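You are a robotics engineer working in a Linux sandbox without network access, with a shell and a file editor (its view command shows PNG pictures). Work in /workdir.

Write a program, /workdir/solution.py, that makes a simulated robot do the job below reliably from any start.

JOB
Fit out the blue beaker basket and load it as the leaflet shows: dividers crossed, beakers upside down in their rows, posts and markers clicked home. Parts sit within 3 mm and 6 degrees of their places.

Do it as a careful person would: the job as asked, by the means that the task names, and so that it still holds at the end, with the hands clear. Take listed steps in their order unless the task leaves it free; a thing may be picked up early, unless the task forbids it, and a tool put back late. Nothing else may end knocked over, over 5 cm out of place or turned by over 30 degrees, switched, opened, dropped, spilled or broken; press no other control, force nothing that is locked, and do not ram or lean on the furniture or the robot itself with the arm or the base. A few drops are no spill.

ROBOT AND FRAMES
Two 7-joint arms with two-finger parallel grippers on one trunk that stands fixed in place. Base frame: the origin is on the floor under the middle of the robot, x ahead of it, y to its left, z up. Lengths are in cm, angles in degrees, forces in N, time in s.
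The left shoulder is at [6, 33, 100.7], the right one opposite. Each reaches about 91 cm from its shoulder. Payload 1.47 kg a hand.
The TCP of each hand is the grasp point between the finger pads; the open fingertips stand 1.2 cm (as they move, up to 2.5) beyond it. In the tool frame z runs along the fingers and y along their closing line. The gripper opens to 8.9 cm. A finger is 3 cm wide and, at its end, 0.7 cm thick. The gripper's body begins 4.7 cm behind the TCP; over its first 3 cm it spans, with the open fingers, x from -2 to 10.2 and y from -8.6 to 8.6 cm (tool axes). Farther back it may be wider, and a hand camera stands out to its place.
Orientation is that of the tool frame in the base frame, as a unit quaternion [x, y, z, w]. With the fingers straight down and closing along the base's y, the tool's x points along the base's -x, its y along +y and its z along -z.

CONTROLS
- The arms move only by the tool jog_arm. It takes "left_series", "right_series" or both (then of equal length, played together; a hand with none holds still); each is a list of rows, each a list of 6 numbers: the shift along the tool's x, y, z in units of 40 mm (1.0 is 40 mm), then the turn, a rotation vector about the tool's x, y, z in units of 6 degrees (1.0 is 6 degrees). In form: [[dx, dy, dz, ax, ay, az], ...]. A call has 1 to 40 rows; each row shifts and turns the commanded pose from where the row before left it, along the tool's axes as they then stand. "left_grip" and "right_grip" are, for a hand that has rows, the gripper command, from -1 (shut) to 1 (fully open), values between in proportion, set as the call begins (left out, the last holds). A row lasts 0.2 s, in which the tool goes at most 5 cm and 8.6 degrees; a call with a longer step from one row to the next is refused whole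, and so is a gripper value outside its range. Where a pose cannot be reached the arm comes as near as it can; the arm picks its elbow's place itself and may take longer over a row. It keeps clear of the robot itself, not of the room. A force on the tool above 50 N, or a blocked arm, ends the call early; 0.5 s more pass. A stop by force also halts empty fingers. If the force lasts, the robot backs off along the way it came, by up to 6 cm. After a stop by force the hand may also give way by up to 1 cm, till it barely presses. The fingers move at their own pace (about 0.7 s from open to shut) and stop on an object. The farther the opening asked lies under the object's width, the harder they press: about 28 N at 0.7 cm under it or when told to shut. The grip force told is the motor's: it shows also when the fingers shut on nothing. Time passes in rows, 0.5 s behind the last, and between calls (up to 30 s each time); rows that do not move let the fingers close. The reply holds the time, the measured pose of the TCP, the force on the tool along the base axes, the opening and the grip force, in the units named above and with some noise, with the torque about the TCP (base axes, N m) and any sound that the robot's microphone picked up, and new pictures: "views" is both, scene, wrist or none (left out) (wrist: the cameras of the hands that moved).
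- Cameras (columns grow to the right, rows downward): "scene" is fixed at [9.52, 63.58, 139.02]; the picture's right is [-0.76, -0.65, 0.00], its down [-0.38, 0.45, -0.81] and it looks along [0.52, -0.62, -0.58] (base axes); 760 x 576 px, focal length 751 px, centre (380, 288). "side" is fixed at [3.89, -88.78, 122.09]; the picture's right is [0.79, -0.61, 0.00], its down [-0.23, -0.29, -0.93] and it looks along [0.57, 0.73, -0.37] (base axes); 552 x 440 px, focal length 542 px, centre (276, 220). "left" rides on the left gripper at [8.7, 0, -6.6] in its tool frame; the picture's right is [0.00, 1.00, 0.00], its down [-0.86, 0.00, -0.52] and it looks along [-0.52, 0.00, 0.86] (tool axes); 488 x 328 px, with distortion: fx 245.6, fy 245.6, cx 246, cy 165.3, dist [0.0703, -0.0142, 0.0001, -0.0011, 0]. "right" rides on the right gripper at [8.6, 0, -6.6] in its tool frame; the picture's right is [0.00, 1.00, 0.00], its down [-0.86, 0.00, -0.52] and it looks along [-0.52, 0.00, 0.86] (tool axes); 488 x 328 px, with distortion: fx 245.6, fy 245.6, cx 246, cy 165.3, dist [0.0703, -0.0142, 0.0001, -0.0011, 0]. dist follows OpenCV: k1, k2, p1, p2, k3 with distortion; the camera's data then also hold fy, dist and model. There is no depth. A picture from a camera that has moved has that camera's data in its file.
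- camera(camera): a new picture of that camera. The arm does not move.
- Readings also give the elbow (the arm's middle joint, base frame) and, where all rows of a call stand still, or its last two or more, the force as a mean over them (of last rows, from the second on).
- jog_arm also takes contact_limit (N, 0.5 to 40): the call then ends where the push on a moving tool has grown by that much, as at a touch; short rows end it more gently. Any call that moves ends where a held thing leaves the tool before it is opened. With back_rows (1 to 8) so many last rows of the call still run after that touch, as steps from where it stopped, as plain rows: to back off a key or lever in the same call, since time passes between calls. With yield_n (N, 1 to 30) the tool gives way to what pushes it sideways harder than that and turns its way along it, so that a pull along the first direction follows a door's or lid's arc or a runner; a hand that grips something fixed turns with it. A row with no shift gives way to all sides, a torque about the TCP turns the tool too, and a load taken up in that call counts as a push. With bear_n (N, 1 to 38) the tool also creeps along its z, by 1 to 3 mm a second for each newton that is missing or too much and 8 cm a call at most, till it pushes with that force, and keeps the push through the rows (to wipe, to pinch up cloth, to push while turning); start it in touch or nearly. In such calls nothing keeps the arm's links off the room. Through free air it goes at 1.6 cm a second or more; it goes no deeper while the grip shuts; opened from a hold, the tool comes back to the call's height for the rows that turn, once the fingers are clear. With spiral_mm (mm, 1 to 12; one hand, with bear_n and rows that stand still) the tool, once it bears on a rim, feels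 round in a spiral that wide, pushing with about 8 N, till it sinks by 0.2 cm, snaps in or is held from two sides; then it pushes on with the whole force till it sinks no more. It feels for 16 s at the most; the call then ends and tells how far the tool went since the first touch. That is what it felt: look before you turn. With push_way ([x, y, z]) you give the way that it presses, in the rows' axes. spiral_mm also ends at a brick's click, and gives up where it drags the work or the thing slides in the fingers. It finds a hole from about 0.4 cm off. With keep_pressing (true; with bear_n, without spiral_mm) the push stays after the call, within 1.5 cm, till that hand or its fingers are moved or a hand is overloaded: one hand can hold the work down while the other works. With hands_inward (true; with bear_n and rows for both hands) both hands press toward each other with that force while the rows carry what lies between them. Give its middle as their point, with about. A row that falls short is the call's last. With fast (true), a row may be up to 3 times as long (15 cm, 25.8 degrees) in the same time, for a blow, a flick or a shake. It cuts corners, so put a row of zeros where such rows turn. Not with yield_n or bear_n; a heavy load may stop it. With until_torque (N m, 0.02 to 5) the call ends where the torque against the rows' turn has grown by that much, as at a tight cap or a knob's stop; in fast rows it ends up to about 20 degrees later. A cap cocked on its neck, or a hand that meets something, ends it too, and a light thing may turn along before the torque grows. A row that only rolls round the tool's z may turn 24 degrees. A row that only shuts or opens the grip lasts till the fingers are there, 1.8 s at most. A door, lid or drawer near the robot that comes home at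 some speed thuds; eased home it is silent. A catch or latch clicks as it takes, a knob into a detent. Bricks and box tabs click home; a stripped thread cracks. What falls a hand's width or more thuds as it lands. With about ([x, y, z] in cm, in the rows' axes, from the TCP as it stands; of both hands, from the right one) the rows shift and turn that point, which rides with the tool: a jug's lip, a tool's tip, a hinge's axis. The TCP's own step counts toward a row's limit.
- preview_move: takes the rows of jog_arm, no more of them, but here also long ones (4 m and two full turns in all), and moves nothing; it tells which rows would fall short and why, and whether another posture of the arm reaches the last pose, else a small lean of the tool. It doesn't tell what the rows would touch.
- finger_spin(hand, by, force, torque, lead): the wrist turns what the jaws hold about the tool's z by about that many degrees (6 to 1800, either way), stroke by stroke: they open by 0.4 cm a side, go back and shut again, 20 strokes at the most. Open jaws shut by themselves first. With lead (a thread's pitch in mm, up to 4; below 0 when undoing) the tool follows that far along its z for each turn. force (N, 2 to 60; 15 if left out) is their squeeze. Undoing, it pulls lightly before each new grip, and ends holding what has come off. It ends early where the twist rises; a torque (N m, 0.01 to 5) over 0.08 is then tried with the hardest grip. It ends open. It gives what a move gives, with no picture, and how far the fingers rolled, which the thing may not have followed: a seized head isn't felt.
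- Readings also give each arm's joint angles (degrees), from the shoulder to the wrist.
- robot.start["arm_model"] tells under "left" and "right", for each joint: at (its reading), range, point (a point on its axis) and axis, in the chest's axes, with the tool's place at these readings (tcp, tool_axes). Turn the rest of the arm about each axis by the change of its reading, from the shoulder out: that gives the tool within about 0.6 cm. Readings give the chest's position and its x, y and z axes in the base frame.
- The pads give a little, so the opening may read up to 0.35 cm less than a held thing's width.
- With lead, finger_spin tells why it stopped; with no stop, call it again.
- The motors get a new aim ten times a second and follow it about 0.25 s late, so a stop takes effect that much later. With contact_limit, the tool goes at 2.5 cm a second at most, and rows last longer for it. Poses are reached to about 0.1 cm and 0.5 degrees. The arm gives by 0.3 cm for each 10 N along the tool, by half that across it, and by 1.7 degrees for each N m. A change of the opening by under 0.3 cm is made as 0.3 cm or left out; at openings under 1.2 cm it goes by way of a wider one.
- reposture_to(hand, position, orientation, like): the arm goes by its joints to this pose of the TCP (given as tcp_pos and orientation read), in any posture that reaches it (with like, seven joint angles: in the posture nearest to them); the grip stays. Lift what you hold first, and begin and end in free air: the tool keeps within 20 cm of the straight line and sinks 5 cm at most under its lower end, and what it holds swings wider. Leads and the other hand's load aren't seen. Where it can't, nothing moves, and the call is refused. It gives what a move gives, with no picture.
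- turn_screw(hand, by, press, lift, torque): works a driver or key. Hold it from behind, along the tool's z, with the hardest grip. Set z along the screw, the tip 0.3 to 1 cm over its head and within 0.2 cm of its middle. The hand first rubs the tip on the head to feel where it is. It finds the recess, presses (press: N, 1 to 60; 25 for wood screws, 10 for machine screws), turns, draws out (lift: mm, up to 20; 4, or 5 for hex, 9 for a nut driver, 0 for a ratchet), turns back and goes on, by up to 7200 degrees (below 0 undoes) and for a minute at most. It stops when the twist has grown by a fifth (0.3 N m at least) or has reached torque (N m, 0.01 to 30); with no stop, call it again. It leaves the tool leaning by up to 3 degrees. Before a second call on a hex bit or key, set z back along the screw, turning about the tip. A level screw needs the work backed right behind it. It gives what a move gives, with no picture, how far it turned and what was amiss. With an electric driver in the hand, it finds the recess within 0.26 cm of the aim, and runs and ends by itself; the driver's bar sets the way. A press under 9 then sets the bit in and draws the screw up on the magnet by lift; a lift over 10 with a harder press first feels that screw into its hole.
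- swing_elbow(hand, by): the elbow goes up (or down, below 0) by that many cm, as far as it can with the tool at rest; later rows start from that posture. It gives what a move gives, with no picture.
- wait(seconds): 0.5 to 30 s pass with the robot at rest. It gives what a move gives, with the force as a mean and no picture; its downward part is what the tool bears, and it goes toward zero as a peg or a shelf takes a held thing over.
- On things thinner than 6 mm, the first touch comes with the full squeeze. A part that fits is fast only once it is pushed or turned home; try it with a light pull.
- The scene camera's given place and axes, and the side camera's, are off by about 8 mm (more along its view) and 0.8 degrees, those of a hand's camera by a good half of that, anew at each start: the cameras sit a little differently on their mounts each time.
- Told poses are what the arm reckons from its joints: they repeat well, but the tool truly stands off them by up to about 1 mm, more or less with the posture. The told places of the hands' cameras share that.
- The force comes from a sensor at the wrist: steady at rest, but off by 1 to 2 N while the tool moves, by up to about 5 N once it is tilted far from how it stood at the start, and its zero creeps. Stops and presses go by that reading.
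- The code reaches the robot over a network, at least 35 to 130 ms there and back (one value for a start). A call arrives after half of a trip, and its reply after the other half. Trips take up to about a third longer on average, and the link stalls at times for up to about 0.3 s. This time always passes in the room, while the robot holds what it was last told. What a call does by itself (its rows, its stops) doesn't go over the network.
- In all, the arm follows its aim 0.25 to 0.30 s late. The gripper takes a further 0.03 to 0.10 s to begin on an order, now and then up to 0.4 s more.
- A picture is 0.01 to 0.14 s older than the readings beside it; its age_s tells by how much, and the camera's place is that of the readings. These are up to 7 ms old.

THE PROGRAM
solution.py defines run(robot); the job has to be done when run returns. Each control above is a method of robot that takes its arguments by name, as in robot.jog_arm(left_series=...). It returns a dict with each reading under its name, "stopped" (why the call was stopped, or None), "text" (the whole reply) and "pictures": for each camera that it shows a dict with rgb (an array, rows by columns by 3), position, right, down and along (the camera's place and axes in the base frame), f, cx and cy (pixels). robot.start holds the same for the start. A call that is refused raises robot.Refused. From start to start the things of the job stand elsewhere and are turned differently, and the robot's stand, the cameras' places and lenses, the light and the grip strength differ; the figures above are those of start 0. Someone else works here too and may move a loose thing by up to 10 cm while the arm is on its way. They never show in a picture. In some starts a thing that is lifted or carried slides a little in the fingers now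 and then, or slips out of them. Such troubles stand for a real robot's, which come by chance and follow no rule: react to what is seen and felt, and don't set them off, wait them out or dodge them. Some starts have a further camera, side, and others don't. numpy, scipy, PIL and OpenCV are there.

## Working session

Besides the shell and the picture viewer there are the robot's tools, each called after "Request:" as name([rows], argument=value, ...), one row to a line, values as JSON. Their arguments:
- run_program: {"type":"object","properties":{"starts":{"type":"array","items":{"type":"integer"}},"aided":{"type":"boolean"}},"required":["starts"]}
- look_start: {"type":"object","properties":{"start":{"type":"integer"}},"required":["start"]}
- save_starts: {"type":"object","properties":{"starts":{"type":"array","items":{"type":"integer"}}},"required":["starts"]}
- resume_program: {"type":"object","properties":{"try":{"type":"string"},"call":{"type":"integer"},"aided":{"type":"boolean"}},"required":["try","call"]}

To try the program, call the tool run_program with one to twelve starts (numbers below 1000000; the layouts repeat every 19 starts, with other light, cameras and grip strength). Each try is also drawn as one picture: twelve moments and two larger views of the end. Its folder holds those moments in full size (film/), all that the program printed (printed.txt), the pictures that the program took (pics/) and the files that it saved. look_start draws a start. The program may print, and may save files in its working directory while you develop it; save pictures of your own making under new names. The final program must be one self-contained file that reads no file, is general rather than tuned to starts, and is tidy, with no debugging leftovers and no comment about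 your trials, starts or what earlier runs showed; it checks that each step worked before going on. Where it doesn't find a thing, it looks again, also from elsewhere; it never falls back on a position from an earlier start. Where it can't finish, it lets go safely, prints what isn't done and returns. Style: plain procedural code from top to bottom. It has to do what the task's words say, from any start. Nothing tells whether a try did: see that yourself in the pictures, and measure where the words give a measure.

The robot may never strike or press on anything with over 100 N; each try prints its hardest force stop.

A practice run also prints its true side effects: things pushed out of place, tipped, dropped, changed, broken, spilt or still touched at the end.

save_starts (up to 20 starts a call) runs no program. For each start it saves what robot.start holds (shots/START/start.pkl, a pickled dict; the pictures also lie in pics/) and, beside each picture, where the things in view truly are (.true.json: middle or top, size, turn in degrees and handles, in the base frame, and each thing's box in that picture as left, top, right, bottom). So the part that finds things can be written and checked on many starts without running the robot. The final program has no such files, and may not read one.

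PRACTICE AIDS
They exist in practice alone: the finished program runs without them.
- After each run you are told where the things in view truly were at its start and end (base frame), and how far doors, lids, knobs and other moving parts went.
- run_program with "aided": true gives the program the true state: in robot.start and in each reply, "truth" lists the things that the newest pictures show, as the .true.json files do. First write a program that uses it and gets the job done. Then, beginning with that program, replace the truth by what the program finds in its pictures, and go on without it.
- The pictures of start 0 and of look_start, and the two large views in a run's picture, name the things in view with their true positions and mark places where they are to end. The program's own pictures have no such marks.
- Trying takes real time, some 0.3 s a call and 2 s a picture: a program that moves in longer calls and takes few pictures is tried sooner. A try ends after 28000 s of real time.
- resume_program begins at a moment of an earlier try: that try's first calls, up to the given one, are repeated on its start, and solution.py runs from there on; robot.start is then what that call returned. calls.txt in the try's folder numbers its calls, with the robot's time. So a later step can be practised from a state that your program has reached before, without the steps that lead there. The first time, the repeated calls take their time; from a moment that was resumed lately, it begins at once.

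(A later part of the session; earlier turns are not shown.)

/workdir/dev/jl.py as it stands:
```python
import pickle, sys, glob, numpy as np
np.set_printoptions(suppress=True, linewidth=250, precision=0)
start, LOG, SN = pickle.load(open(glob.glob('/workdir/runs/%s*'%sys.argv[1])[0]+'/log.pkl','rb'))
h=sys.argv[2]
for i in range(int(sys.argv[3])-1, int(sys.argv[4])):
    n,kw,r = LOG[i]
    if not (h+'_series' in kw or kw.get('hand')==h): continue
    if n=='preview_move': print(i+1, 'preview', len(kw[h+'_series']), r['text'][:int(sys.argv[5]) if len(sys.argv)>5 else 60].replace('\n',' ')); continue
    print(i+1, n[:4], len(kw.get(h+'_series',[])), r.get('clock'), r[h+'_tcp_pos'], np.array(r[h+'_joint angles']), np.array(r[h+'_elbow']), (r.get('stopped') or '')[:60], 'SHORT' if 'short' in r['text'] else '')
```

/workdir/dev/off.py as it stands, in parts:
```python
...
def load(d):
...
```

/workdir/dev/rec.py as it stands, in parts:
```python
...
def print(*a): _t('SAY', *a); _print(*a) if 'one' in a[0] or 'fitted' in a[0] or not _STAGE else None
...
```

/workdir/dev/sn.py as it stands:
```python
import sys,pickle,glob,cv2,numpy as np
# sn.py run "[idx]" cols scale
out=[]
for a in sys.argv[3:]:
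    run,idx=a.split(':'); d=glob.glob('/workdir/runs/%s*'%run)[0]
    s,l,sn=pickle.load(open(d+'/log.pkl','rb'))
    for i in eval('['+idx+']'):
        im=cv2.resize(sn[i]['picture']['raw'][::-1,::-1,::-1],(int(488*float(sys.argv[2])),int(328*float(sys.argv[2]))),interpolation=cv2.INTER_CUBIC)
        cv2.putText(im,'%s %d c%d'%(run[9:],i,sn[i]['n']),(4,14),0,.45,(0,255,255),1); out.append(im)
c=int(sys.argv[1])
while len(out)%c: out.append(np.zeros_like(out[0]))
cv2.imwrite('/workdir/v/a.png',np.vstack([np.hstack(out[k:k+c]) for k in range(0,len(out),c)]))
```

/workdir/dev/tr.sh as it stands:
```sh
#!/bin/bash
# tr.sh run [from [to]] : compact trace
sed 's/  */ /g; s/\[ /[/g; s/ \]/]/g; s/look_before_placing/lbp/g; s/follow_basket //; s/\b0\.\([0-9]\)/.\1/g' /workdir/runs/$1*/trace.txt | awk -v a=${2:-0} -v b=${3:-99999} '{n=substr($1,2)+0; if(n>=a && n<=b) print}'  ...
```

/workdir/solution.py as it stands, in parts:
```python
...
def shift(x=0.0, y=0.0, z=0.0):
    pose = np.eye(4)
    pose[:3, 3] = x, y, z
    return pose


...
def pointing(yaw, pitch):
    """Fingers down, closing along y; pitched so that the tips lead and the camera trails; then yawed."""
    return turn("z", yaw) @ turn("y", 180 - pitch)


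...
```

```bash
cd /workdir; f() { dev/tr.sh $1 $2 $3 | grep -v "known\|fit basket\|glide lead" | cut -c1-150; }; f 011_start40 440 503; echo; f 011_start41 500 533; echo; f 011_start47 640 815
```

```text
[442 697s] pics look_again [63, 64, 65, 66]
[446 709s] glide <genexpr> r err [-.06 -.06 -.4] F [.4 -.2 .4] w 2.21
[458 733s] pics look_around [67, 68, 69, 70]
[458 733s] upright orange marker 1 [40.2 31.6 73.9]
[458 733s] WORK orange marker 2
[458 733s] TAKE orange marker right tilt 10->10 yaw 20->0 w 2.0 cost 2.4(.5) from [40.2 31.6 75.1] to [43.5 -2.1 77.]
[465 754s] pic 71 right take
[465 754s] fit take orange marker q .35 [-.32 .14 0. 0. 0. 0.] 
[465 754s] TROUBLE take not where it was seen
[465 754s] SAY orange marker: not where it was seen
[465 754s] FORGET recover orange marker [39.8 31.8 75.1]
[480 778s] pics look_again [72, 73, 74, 75]
[491 803s] pics look_around [76, 77, 78]
[491 803s] upright orange marker 1 [40. 31.7 74.]
[491 803s] WORK orange marker 3
[491 803s] TAKE orange marker left tilt 9->10 yaw 170->-180 w 2.0 cost 2.3(.5) from [40. 31.7 75.2] to [43.5 -2.1 77.]
[496 814s] pic 79 left take
[496 814s] fit take orange marker q .49 [.39 -.11 0. 0. 0. -0.] 
[498 819s] grip l 2.21 27.5
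[502 824s] ! jog_arm {'heard': 'thud'}
[503 825s] ! jog_arm {'heard': 'thud, thud'}
[503 825s] grip l .0 21.1
[503 825s] STAGED DROP orange marker [36.6 18.9 79.7]
[503 825s] glide <genexpr> l STOP err [-6.9 21.05 -2.47] F [.4 -.9 -.2] w .0
[503 825s] travel carry left the held thing left the tool [42.29 -2.06 84.26]
[503 825s] TROUBLE put lost
[503 825s] SAY orange marker: lost

[500 823s] grip r .0 18.8
[500 823s] STAGED DROP orange marker [36.6 6. 81.5]
[500 823s] glide <genexpr> r STOP err [-1.3 8.01 -.66] F [-.6 .5 .6] w .0
[500 823s] travel carry right the held thing left the tool [37.05 -2.09 84.38]
[500 823s] TROUBLE put lost
[500 823s] SAY orange marker: lost
[502 826s] FORGET recover orange marker [36.6 6. 81.5]
[517 850s] pics look_again [75, 76, 77, 78]
[533 886s] pics look_around [79, 80, 81, 82]
[533 886s] upright orange marker 1 [35.5 11.4 73.8]
[533 886s] WORK orange marker 2
[533 886s] SAY orange marker: out of reach
[533 886s] FORGET recover orange marker [35.5 11.4 75.]

[650 1079s] pics look_around [116, 117, 118, 119]
[650 1079s] upright orange marker 1
[650 1079s] upright green marker 1 [38.8 26. 73.8]
[650 1079s] fallen orange marker pics [116, 117, 118, 119, 112, 113, 114, 115] near [29.3 36.2 78.8] 22
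[650 1079s] .00 [45.5 35.3 77.5] [.65 -.06 -.76] 
[650 1079s] .00 [45.4 34.9 77.3] [.45 .19 -.87] 
[650 1079s] .00 [45.4 35. 77.3] [-.44 -.19 .88] 
[667 1105s] pics look_again [120, 121, 122, 123, 124]
[667 1105s] upright orange marker 1
[667 1105s] fallen orange marker pics [116, 117, 118, 119, 112, 113, 114, 115, 120, 121, 122, 123, 124] near [29.3 36.2 78.8] 200
[667 1105s] .13 [58.6 5.7 78.8] [.76 -.17 -.62] 
[667 1105s] .12 [58.4 5.8 79.] [-.77 .15 .62] 
[667 1105s] .10 [58.7 6. 79.1] [-.14 .41 .9] 
[667 1105s] WORK green marker 2
[667 1105s] TAKE green marker left tilt 15->15 yaw 90->-180 w 2.0 cost 3.0(1.0) from [38.8 26. 75.] to [38.1 16.8 77.]
[674 1127s] pic 125 left take
[674 1127s] fit take green marker q .00 [0. 0. 0. 0. 0. -0.] 
[674 1127s] TROUBLE take not where it was seen
[674 1127s] SAY green marker: not where it was seen
[674 1127s] FORGET recover green marker [38.8 26. 75.]
[691 1156s] pics look_again [126, 127, 128, 129]
[702 1180s] pics look_around [130, 131, 132]
[702 1180s] upright orange marker 1
[702 1180s] upright green marker 1 [38.9 26.1 73.9]
[702 1180s] fallen orange marker pics [130, 131, 132, 126, 127, 128, 129] near [29.3 36.2 78.8] 22
[702 1180s] .00 [30. 14.3 81.] [-.55 .45 .7] 
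[702 1180s] .00 [30.2 14.1 81.4] [-.56 .43 .7] 
[702 1180s] .00 [30.9 13.5 82.9] [-.7 .46 .54] 
[719 1203s] pics look_again [133, 134, 135, 136, 137]
[719 1203s] upright orange marker 1
[719 1203s] fallen orange marker pics [130, 131, 132, 126, 127, 128, 129, 133, 134, 135, 136, 137] near [29.3 36.2 78.8] 200
[719 1203s] .12 [58.8 14.1 78.2] [.62 -.21 -.76] 
[719 1203s] .12 [59.2 13.5 78.3] [.76 -.36 -.54] 
[719 1203s] .11 [59.1 13.4 78.5] [-.55 .83 -.07] 
[719 1203s] WORK green marker 3
[719 1203s] TAKE green marker left tilt 4->5 yaw 120->-180 w 2.0 cost 3.3(1.4) from [38.9 26.1 75.] to [38.1 16.8 77.]
[726 1224s] pic 138 left take
[726 1224s] fit take green marker q .50 [0. -.24 0. 0. 0. -0.] 
[728 1229s] grip l 2.68 26.7
[734 1237s] pic 139 left lbp
[734 1237s] fit measure_in_hand green marker q .35 [-.28 .01 -.29 -.03 -.27 0.] 
[734 1237s] fit measure_in_hand green marker q .43 [-.02 .01 .16 -.04 .34 -.01] 
[735 1241s] SEAT False off [-.02 -0. 1.1] F [-2.1 -.1 1.3] []
[738 1242s] pic 140 left lbp
[738 1242s] fit measure_in_hand green marker q .36 [.01 -.01 -.13 .02 .09 -.01] 
[738 1242s] fit measure_in_hand green marker q .42 [.02 .01 .15 -.02 -.52 .02] 
[739 1246s] SEAT False off [-.03 -.05 1.21] F [-1.9 -.6 .9] []
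[742 1247s] pic 141 left lbp
[745 1256s] pic 142 right lbp
[745 1256s] fit measure_in_hand green marker q .41 [.4 0. .06 .01 .37 0.] 
[745 1256s] fit measure_in_hand green marker q .50 [.14 -.01 -.41 .04 -.52 -.01] 
[747 1277s] ! jog_arm {'the left tool went since the first touch': '[-.64, .25, -.44]'}
[748 1278s] glide click_home l err [.03 .01 .44] F [-10.7 .6 19.7] w 2.21
[749 1279s] glide click_home l err [.19 -.04 .53] F [-9. .9 20.3] w 2.21
[750 1281s] glide click_home l err [.28 0. .66] F [-8.4 3.2 22.7] w 2.21
[751 1282s] glide click_home l err [.31 -.01 .72] F [-8.7 2.2 24.7] w 2.16
[752 1283s] glide click_home l err [.37 -.09 .7] F [-6.6 .8 22.8] w 2.16
[753 1285s] glide click_home l err [.35 -.11 1.09] F [-9.7 3.6 30.9] w 2.16
[754 1286s] glide click_home l err [.35 -.1 1.52] F [-14.9 7.4 43.9] w 2.16
[754 1286s] SEAT False off [-.09 .16 -.82] F [-14.9 7.4 43.9] []
[758 1291s] grip l .0 21.7
[760 1298s] glide press_home l 35 err [.65 -.33 1.65] F [-5.6 1.8 33.6] w .0
[761 1300s] done press_home False
[761 1300s] TROUBLE put no click
[761 1300s] SAY green marker: no click
[761 1300s] FORGET recover green marker [38.1 16.9 78.2]
[778 1336s] pics look_again [143, 144, 145, 146]
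[794 1371s] pics look_around [147, 148, 149, 150]
[794 1371s] upright orange marker 1
[794 1371s] upright green marker 1 [30.8 18. 73.6]
[794 1371s] fallen orange marker pics [147, 148, 149, 150, 143, 144, 145, 146] near [29.3 36.2 78.8] 22
[794 1371s] .02 [58.3 5.3 78.4] [-.18 -.15 .97] 
[794 1371s] .02 [57.7 5.5 78.] [.24 .34 -.91] 
[794 1371s] .02 [58.2 4.5 79.3] [-.32 -.13 .94] 
[811 1398s] pics look_again [151, 152, 153, 154, 155]
[811 1398s] upright orange marker 1
[811 1398s] fallen orange marker pics [147, 148, 149, 150, 143, 144, 145, 146, 151, 152, 153, 154, 155] near [29.3 36.2 78.8] 200
[811 1398s] .06 [60. 6.5 79.2] [.05 .89 .46] 
[811 1398s] .06 [60.2 6.4 79.1] [.01 -.93 -.37] 
[811 1398s] .05 [60.7 13.2 78.] [.92 .04 -.38] 
[811 1398s] WORK green marker 4
[811 1398s] TAKE green marker right tilt 9->10 yaw 0->0 w 2.0 cost 2.2(.5) from [30.8 18. 74.7] to [38.9 16.5 77.]
```

```bash
cd /workdir; python dev/sn.py 3 1.0 011_start40:71,79 011_start41:79,80 011_start47:125,138,139,142,147
```

```text
(no output)
```

View /workdir/v/a.png

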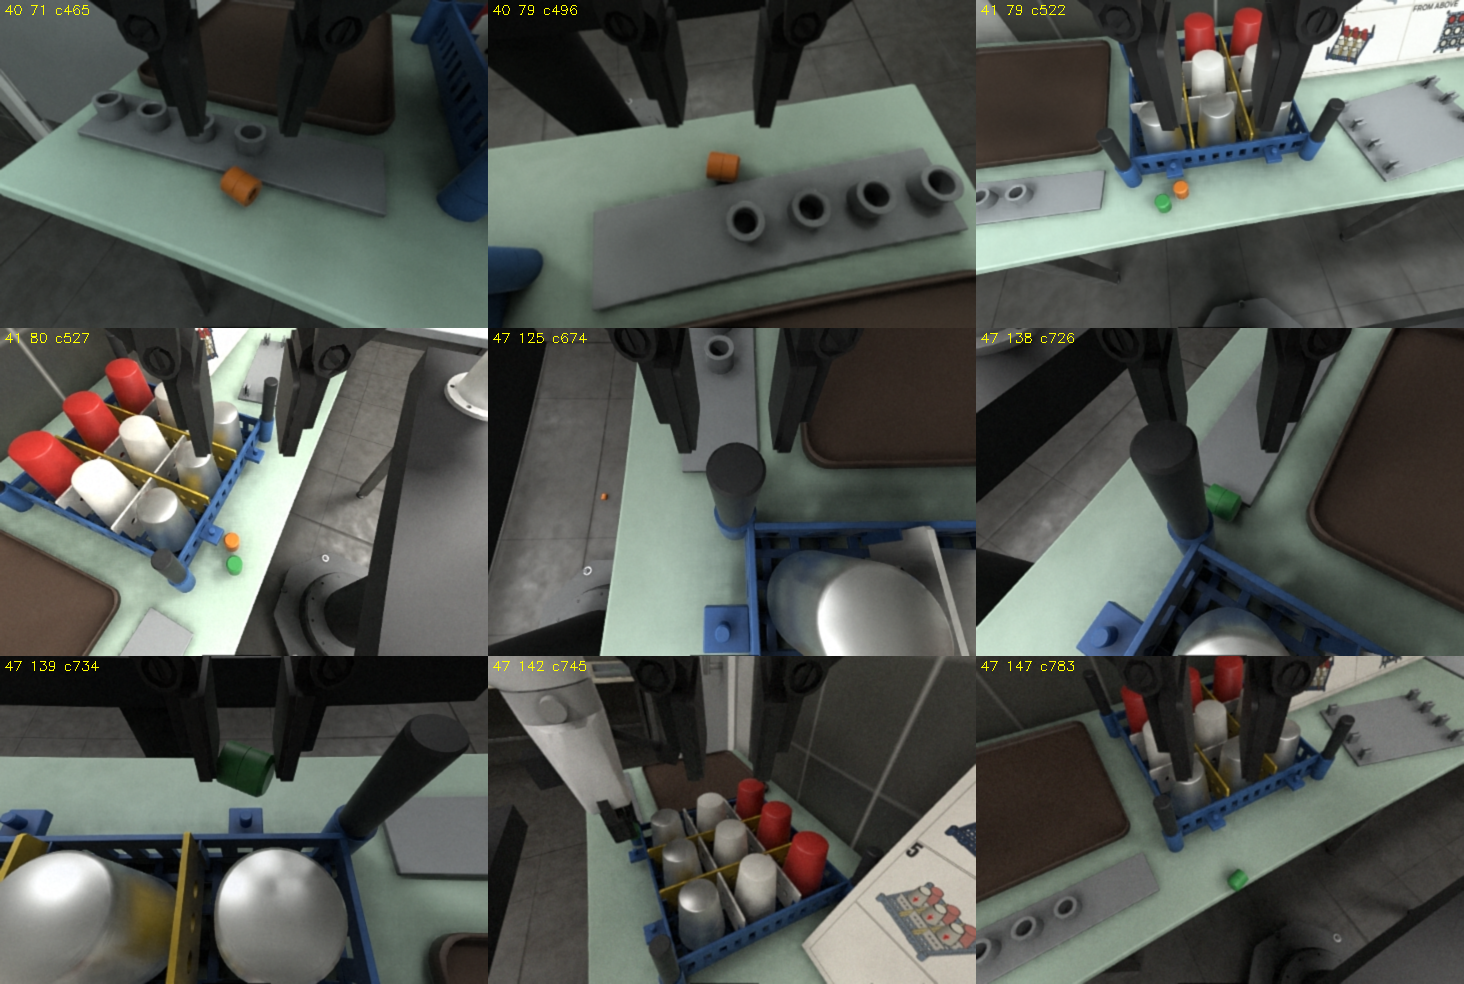

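```bash
cd /workdir; python - <<'E'
import pickle
s,l,sn=pickle.load(open('runs/011_start47/log.pkl','rb'))
last=None
for i,e in enumerate(sn):
    z=[(t['centre'],t['tilt']) for t in e['truth'] or [] if t['name']=='yellow divider' and t['centre'][1]>12]
    if z and z!=last and e['n']>200: print(i,e['n'],z); last=z
E
dev/tr.sh 011_start47 864 1057 | grep -v "known\|glide lead\|fallen\|\] \.[0-9][0-9] \[" | cut -c1-170 | head -50; grep -h "SEAT True" runs/01[01]_*/trace.txt | grep "'snap'\]" | sed 's/.*F \[//; s/\].*//' | awk '$3>5{printf "%d ", $3}'; echo; grep -h -A12 "TAKE.*marker" runs/01[01]_*/trace.txt | grep " grip " | awk '{printf "%s ", $5}'
```

```text
31 202 [([52.0, 13.9, 77.2], 0)]
143 767 [([52.8, 13.6, 77.2], 0)]
175 899 [([52.5, 14.1, 77.2], 1)]
[864 1505s] pics look_again [165, 166, 167, 168, 169]
[864 1505s] upright orange marker 1
[864 1505s] WORK green marker 5
[864 1505s] TAKE green marker right tilt 5->5 yaw 30->0 w 2.0 cost 2.3(.5) from [30.9 18. 74.8] to [38.9 16.5 77.]
[869 1530s] pic 170 right take
[869 1530s] fit take green marker q .48 [-.33 -.29 0. 0. 0. 0.] 
[871 1536s] grip r 2.21 26.8
[875 1539s] pic 171 right lbp
[875 1539s] fit basket q .86 [-.01 -.01 0. 0. 0. .04] T [-.01 .06 .02] tilt 0/0
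[875 1539s] fit measure_in_hand green marker q .20 [.04 .01 -.02 -.01 .07 -0.] 
[875 1539s] fit measure_in_hand green marker q .52 [-.06 .02 .19 -.04 .31 -.03] 
[876 1544s] SEAT False off [.45 .13 1.39] F [-.3 -2.4 2.1] []
[881 1547s] pic 172 right lbp
[881 1547s] fit basket q .86 [.04 -.07 0. 0. 0. -.07] T [.04 -.01 .02] tilt 0/0
[881 1547s] fit measure_in_hand green marker q .46 [.03 -.01 .01 -.02 -.36 -.03] 
[881 1547s] fit measure_in_hand green marker q .51 [-.29 -.01 .25 -0. .07 -.01] 
[882 1550s] SEAT False off [-.11 .04 1.49] F [.8 -2.4 2.] []
[887 1553s] pic 173 right lbp
[887 1553s] fit basket q .86 [.02 .03 0. 0. 0. .02] T [.06 .02 .02] tilt 0/0
[890 1562s] pic 174 left lbp
[890 1562s] fit measure_in_hand green marker q .69 [-.29 -.01 .14 -.02 -1.61 -.02] 
[892 1583s] ! jog_arm {'the right tool went since the first touch': '[.1, .05, -.19]'}
[892 1583s] SEAT False off [.19 0. .99] F [-3.2 -.5 10.] []
[899 1588s] pic 175 right lbp
[899 1588s] fit basket q .31 [.04 -.03 0. 0. 0. .8] T [.49 -.61 .02] tilt 0/0
[899 1588s] rim .33
[901 1588s] pic 176 left lbp
[901 1588s] fit basket q .36 [-.08 .21 0. 0. 0. .12] T [.38 -.38 .02] tilt 0/0
[901 1588s] rim .38
[901 1588s] fit find_basket_again basket q .09 [.12 -0. 0. 0. 0. .66] T [1.13 5.6 .02] tilt 0/0
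[901 1588s] fit find_basket_again basket q .08 [-.21 -.15 0. 0. 0. .55] T [1.04 7.93 .02] tilt 0/0
[901 1588s] fit find_basket_again basket q .08 [.07 -.14 0. 0. 0. -.52] T [-.17 5.7 .02] tilt 0/0
[901 1588s] fit find_basket_again basket q .09 [.16 -.08 0. 0. 0. .15] T [1.16 6.5 .02] tilt 0/0
[901 1588s] fit find_basket_again basket q .07 [.03 .01 0. 0. 0. -.39] T [-.23 6.83 .02] tilt 0/0
[901 1588s] fit find_basket_again basket q .09 [.04 .18 0. 0. 0. -.33] T [2.06 6.79 .02] tilt 0/0
[901 1588s] fit basket q .10 [.01 -.03 0. 0. 0. -.07] T [1.17 6.47 .02] tilt 0/0
[901 1588s] rim .10
[901 1588s] fit measure_in_hand green marker q .55 [-.03 0. .18 -0. -.15 -0.] 
[901 1588s] TROUBLE put basket not found
[901 1588s] SAY green marker: basket not found
[902 1590s] travel carry right no clear way within reach [31.75 18.53 79.89]
[905 1598s] FORGET recover green marker [38.9 16.4 79.1]
[908 1602s] ! preview_move {'right hand would fall short': 'row 1, 2, 3, 4, 5, 6, 7 (row 1: the arm would meet the other arm; short by 4.8 cm and .0 degrees; another post
[909 1602s] ! preview_move {'right hand would fall short': 'row 1, 2, 3, 4, 5, 6, 7, 8 (row 1: the arm would meet the other arm; short by 5.8 cm and .0 degrees; another p
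[910 1602s] ! preview_move {'right hand would fall short': 'row 1, 2, 3, 4, 5, 6, 7, 8 (row 1: the arm would meet the other arm; short by 6.7 cm and .0 degrees; another p
[911 1602s] ! preview_move {'right hand would fall short': 'row 1, 2, 3, 4, 5, 6, 7 (row 1: the arm would meet the other arm; short by 5.3 cm and .0 degrees; another post
[912 1602s] ! preview_move {'right hand would fall short': 'row 1, 2, 3, 4, 5, 6, 7, 8 (row 1: the arm would meet the other arm; short by 6.3 cm and .0 degrees; another p
[913 1602s] ! preview_move {'right hand would fall short': 'row 1, 2, 3, 4, 5, 6, 7, 8 (row 1: the arm would meet the other arm; short by 7.3 cm and .0 degrees; another p
[913 1602s] travel <genexpr> right no clear way within reach [48.88 9.28 102.91]
[914 1602s] ! preview_move {'right hand would fall short': 'row 1, 2, 3, 4, 5 (row 1: the arm would meet the other arm; short by 4.8 cm and .0 degrees; another posture of
18 19 19 18 17 20 20 20 20 18 8 16 22 15 17 25 16 17 16 20 20 20 20 19 22 17 16 18 21 20 15 17 21 19 20 25 17 20 19 17 18 21 17 17 19 16 
1.96 2.0 1.99 1.97 1.97 2.0 2.0 0.0 2.04 0.0 1.96 0.0 1.99 0.0 1.99 1.97 0.0 1.99 0.0 2.21 0.0 1.96 1.95 0.0 2.0 1.96 2.0 0.0 1.95 0.0 1.87 0.0 2.68 2.21 
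```

```bash
cd /workdir; python dev/jl.py 011_start47 left 887 907 330 | cut -c1-400; python dev/jl.py 011_start47 right 887 908 130; python dev/sn.py 3 1.0 011_start47:174,175,176
```

```text
888 preview 10 every row is in reach
889 jog_ 40 1562.0 [40.8, 22.9, 104.42] [  70.  100. -146.  132.   82.  145.   79.] [ 19.   6. 100.]  
900 preview 3 every row is in reach
906 preview 10 every row is in reach
907 jog_ 16 1601.9 [33.19, 47.09, 104.47] [  44.   90. -140.  126.   55.  129.   69.] [ 30.  15. 104.]  
891 jog_ 14 1565.5 [39.89, 16.39, 81.28] [  45.   66.   -2.   43.   29.  102. -139.] [ 27. -13. 108.] stopped in row 14 (right hand): the force on the tool change 
892 jog_ 3 1582.6 [40.0, 16.45, 81.08] [  44.   69.    1.   39.   27.  103. -138.] [ 27. -13. 106.]  
893 jog_ 1 1583.3 [40.01, 16.45, 81.08] [  44.   69.    1.   39.   27.  103. -138.] [ 27. -13. 106.]  
894 jog_ 4 1584.8 [40.0, 16.17, 83.74] [  43.   64.    1.   43.   27.  103. -137.] [ 27. -13. 109.]  
895 preview 3 every row is in reach
896 jog_ 1 1585.8 [39.99, 16.18, 84.75] [  43.   64.    1.   42.   27.  104. -136.] [ 27. -13. 109.]  
897 jog_ 1 1587.3 [39.91, 16.44, 84.84] [  43.   65.    2.   40.   27.  105. -136.] [ 27. -13. 108.]  
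898 jog_ 1 1588.2 [39.84, 16.44, 84.13] [  43.   66.    2.   40.   27.  105. -136.] [ 27. -13. 108.]  
902 jog_ 4 1590.5 [39.88, 16.41, 87.04] [  43.   65.    2.   36.   27.  109. -134.] [ 27. -13. 108.]  
903 jog_ 35 1595.5 [39.93, 16.44, 81.18] [  43.   68.    3.   41.   26.  102. -137.] [ 27. -13. 107.] stopped in row 22 (right hand): the force on the tool change 
904 jog_ 1 1596.5 [39.88, 16.51, 81.17] [  43.   68.    3.   41.   26.  102. -137.] [ 27. -13. 107.]  
905 jog_ 4 1598.0 [40.0, 16.47, 85.66] [  42.   66.    4.   36.   26.  107. -134.] [ 27. -13. 108.]  
908 preview 10 right hand would fall short: row 1, 2, 3, 4, 5, 6, 7 (row 1: the arm would meet the other arm; short by 4.8 cm and 0.0 degrees; an
```

View /workdir/runs/011_start47/film.png

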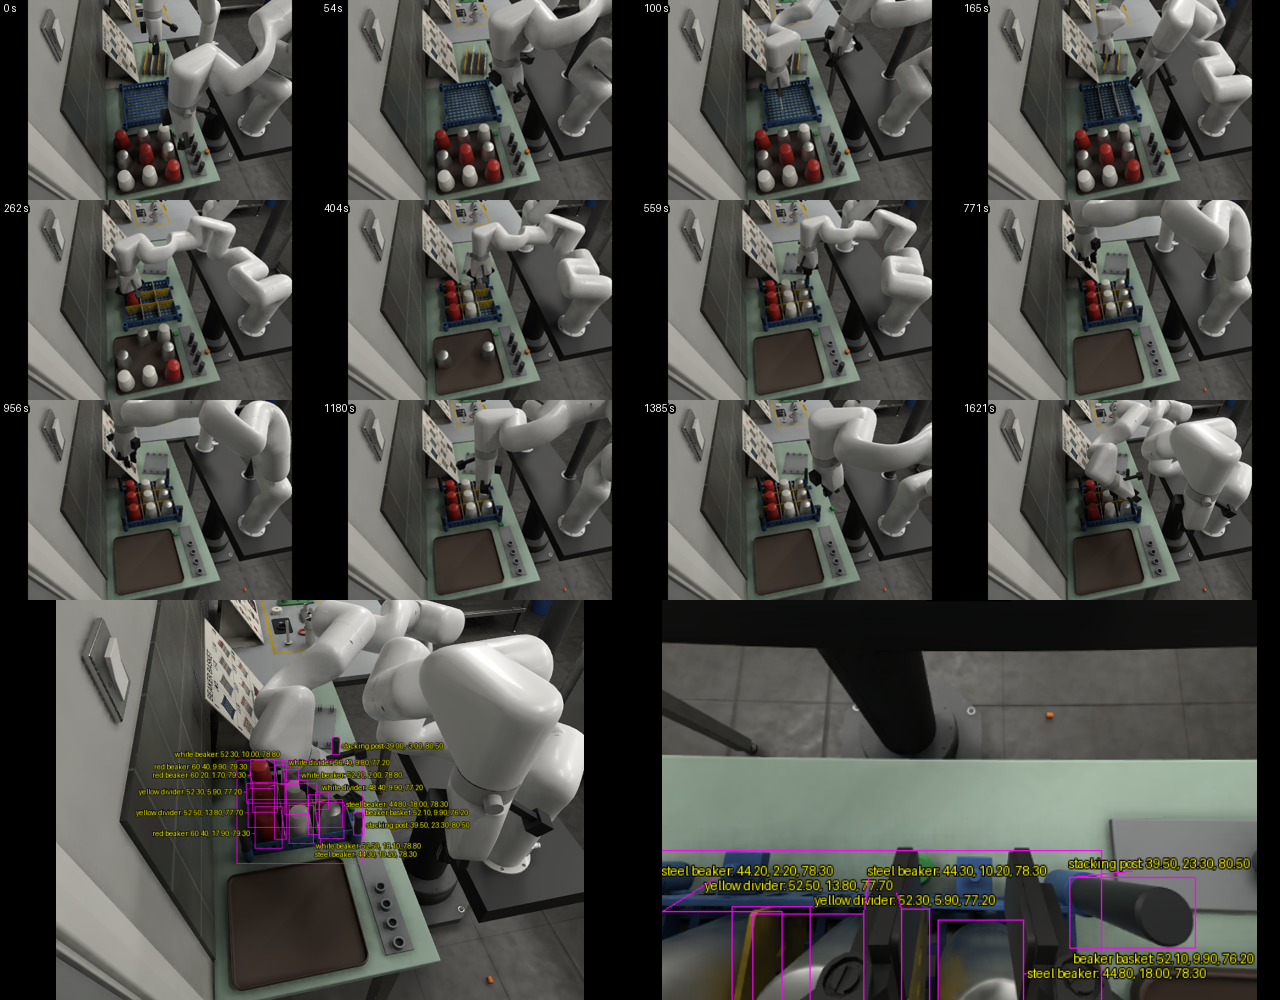

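```bash
cd /workdir; cat > dev/post.py <<'E'
import pickle, glob, sys, numpy as np
np.set_printoptions(suppress=True, linewidth=250, precision=0)
for d in sorted(glob.glob('runs/%s_*'%sys.argv[1])):
    s,l,sn=pickle.load(open(d+'/log.pkl','rb'))
    for h in ('left','right'):
        R=[(i+1,r) for i,(n,k,r) in enumerate(l) if h+'_joint angles' in r and i>10]
        E=np.array([r[h+'_elbow'] for i,r in R]); J=np.array([r[h+'_joint angles'] for i,r in R])
        park=[(i,r) for i,r in R if np.linalg.norm(np.array(r[h+'_tcp_pos'])-(33,47 if h=='left' else -47,104.7))<3]
        P=np.array([r[h+'_joint angles'] for i,r in park])
        print(d[5:],h[0],'min elbow z %.0f at %d'%(E[:,2].min(),R[E[:,2].argmin()][0]),'j3',J[:,2].min().round(),J[:,2].max().round(),'park j3',P[:,2][:40].astype(int).tolist() if len(sys.argv)>2 and d.endswith(sys.argv[2]) else (P[:,2].min().round(),P[:,2].max().round()))
E
python dev/post.py '01[01]' 47
```

```text
010_start19 l min elbow z 108 at 371 j3 -2.0 143.0 park j3 (np.float64(-2.0), np.float64(136.0))
010_start19 r min elbow z 113 at 206 j3 -14.0 38.0 park j3 (np.float64(-14.0), np.float64(-4.0))
010_start30 l min elbow z 104 at 584 j3 0.0 153.0 park j3 (np.float64(0.0), np.float64(141.0))
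010_start30 r min elbow z 106 at 1207 j3 -32.0 154.0 park j3 (np.float64(-15.0), np.float64(142.0))
010_start35 l min elbow z 112 at 266 j3 -15.0 154.0 park j3 (np.float64(-15.0), np.float64(146.0))
010_start35 r min elbow z 113 at 322 j3 -57.0 43.0 park j3 (np.float64(-34.0), np.float64(2.0))
010_start37 l min elbow z 110 at 497 j3 -32.0 122.0 park j3 (np.float64(-32.0), np.float64(36.0))
010_start37 r min elbow z 109 at 440 j3 -29.0 174.0 park j3 (np.float64(-22.0), np.float64(135.0))
011_start30 l min elbow z 104 at 979 j3 -20.0 148.0 park j3 (np.float64(-20.0), np.float64(142.0))
011_start30 r min elbow z 105 at 1027 j3 -130.0 38.0 park j3 (np.float64(-45.0), np.float64(-1.0))
011_start35 l min elbow z 112 at 606 j3 -156.0 152.0 park j3 (np.float64(-156.0), np.float64(137.0))
011_start35 r min elbow z 113 at 687 j3 -152.0 153.0 park j3 (np.float64(-152.0), np.float64(142.0))
011_start40 l min elbow z 108 at 339 j3 -155.0 118.0 park j3 (np.float64(-155.0), np.float64(31.0))
011_start40 r min elbow z 113 at 464 j3 -108.0 17.0 park j3 (np.float64(-45.0), np.float64(-13.0))
011_start41 l min elbow z 104 at 622 j3 -158.0 145.0 park j3 (np.float64(-158.0), np.float64(141.0))
011_start41 r min elbow z 110 at 437 j3 -76.0 26.0 park j3 (np.float64(-45.0), np.float64(-14.0))
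011_start45 l min elbow z 108 at 830 j3 -35.0 143.0 park j3 (np.float64(-32.0), np.float64(143.0))
011_start45 r min elbow z 110 at 64 j3 -150.0 31.0 park j3 (np.float64(-150.0), np.float64(-6.0))
011_start47 l min elbow z 97 at 840 j3 -148.0 93.0 park j3 [0, 0, -4, -4, -4, 45, 45, 45, 45, 12, -14, -14, -14, -14, -14, -14, -19, -19, -19, -10, -10, -10, -10, -10, -10, -16, -16, -16, -7, -7, -7, -7, -7, -7, -13, -13, -13, -4, -4, -4]
011_start47 r min elbow z 106 at 892 j3 -71.0 45.0 park j3 [-16, -15, -15, -15, -15, -15, -15, -15, -12, -12, -12, -12, -12, -12, -12, -12, -12, -12, -12, -12, -12, -12, -12, -12, -12, -12, -12, -12, -12, -12, -12, -12, -12, -12, -12, -12, -12, -12, -12, -12]
```

```bash
cd /workdir; python - <<'E'
import pickle
s,l,sn=pickle.load(open('runs/011_start47/log.pkl','rb'))
for h in ('left','right'): print(h, s['arm_model'][h]['range'])
E
cat src/*.py > solution.py; cat >> solution.py <<'E'
def run(robot):
    def go(like, pose):
        try:
            r = robot.reposture_to(hand="left", position=pose[:3, 3].tolist(), like=like, orientation=Rotation.from_matrix(pose[:3, :3]).as_quat().tolist())
            print(r["clock"], r["left_joint angles"], r["left_elbow"], r["left_tcp_pos"], r["stopped"])
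        except robot.Refused as e: print("refused", str(e)[:200])
    pose = shift(33, 47, 104.7) @ pointing(27 + 250, 0)
    plain = [-27, -35, 0, 135, 0, 80, 70]
    for like in ([44, 90, -140, 126, 55, 129, 69], [-150, 35, 150, 135, 0, 80, 70], [150, 35, -150, 135, 0, 80, 70]):
        go(plain, pose)
        go(like, pose)
        r = robot.swing_elbow(hand="left", by=25); print("swing", r["clock"], r["left_joint angles"], r["left_elbow"])
    go(plain, pose)
E
```

```text
left [[-175.0, 175.0], [-116.0, 118.0], [-175.0, 175.0], [-3.0, 181.0], [-175.0, 175.0], [-95.0, 178.0], [-175.0, 175.0]]
right [[-175.0, 175.0], [-116.0, 118.0], [-175.0, 175.0], [-3.0, 181.0], [-175.0, 175.0], [-95.0, 178.0], [-175.0, 175.0]]
```

Request:
run_program(starts=[47], aided=true)

```text
start 47: the program ran to its end; ended at 32 s after 10 calls; force stops 0; side effects: none; picture: runs/012_start47/film.png
truly, at the start (base frame, cm): beaker basket middle [51.8, 10.0, 76.2], turned -90.0 degrees; yellow divider middle [48.0, -23.9, 77.3], turned -105.0 degrees; white divider middle [44.1, -22.9, 77.3], turned -105.0 degrees; yellow divider middle [40.3, -21.9, 77.3], turned -105.0 degrees; white divider middle [36.4, -20.8, 77.3], turned -105.0 degrees; red beaker middle [57.6, 39.5, 79.2], turned 90.0 degrees; red beaker middle [48.4, 48.0, 79.2], turned 90.0 degrees; red beaker middle [66.8, 31.0, 79.2], turned 90.0 degrees; white beaker middle [48.4, 31.0, 78.7], turned 90.0 degrees; white beaker middle [66.8, 48.0, 78.7], turned 90.0 degrees; white beaker middle [57.6, 48.0, 78.7], turned 90.0 degrees; steel beaker middle [66.8, 39.5, 78.2], turned 90.0 degrees; steel beaker middle [57.6, 31.0, 78.2], turned 90.0 degrees; steel beaker middle [48.4, 39.5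, 78.2], turned 90.0 degrees; stacking post middle [37.7, 49.5, 79.1], turned 90.0 degrees; stacking post middle [37.7, 45.3, 79.1], turned 90.0 degrees
truly, at the end (base frame, cm): beaker basket middle [51.8, 10.0, 76.2], turned -90.0 degrees; yellow divider middle [48.0, -23.9, 77.3], turned -105.0 degrees; white divider middle [44.1, -22.9, 77.3], turned -105.0 degrees; yellow divider middle [40.3, -21.9, 77.3], turned -105.0 degrees; white divider middle [36.4, -20.8, 77.3], turned -105.0 degrees; red beaker middle [57.6, 39.5, 79.2], turned 90.0 degrees; red beaker middle [48.4, 48.0, 79.2], turned 90.0 degrees; red beaker middle [66.8, 31.0, 79.2], turned 90.0 degrees; white beaker middle [48.4, 31.0, 78.7], turned 90.0 degrees; white beaker middle [66.8, 48.0, 78.7], turned 90.0 degrees; white beaker middle [57.6, 48.0, 78.7], turned 90.0 degrees; steel beaker middle [66.8, 39.5, 78.2], turned 90.0 degrees; steel beaker middle [57.6, 31.0, 78.2], turned 90.0 degrees; steel beaker middle [48.4, 39.5, 78.2], turned 90.0 degrees; stacking post middle [37.7, 49.5, 79.1], turned 90.0 degrees; stacking post middle [37.7, 45.3, 79.1], turned 90.0 degrees
2.6 [-26.9, -34.3, -0.5, 134.7, -0.1, 79.9, 69.6] [-4.9, 27.51, 127.89] [32.94, 46.98, 104.64] None
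7.5 [59.5, 77.5, -135.5, 128.7, 48.3, 113.8, 13.1] [23.3, 10.9, 110.7] [33.03, 46.96, 104.71] None
swing 9.3 [132.7, 35.9, -165.1, 134.5, 8.5, 80.6, 60.4] [-1.79, 22.5, 127.4]
13.9 [-27.2, -34.4, -0.2, 134.6, -0.1, 79.9, 69.7] [-4.9, 27.41, 127.79] [32.99, 46.99, 104.67] None
17.7 [-163.1, 42.5, 148.6, 133.8, -20.5, 84.6, 91.6] [-9.01, 40.41, 125.32] [32.97, 47.0, 104.7] None
swing 18.6 [-170.3, 40.0, 153.1, 134.1, -16.8, 82.9, 87.5] [-8.59, 37.89, 126.18]
22.8 [-27.1, -34.7, -0.2, 134.8, 0.0, 79.8, 69.5] [-5.0, 27.42, 127.8] [32.97, 46.95, 104.73] None
27.3 [133.0, 35.9, -165.5, 134.5, 8.7, 80.7, 60.4] [-1.88, 22.6, 127.4] [32.98, 46.96, 104.71] None
swing 28.1 [132.9, 35.8, -165.4, 134.4, 8.7, 80.8, 60.3] [-1.88, 22.6, 127.4]
32.4 [-27.2, -34.6, -0.1, 134.8, -0.1, 79.8, 69.9] [-5.01, 27.38, 127.8] [32.97, 46.98, 104.7] None
```

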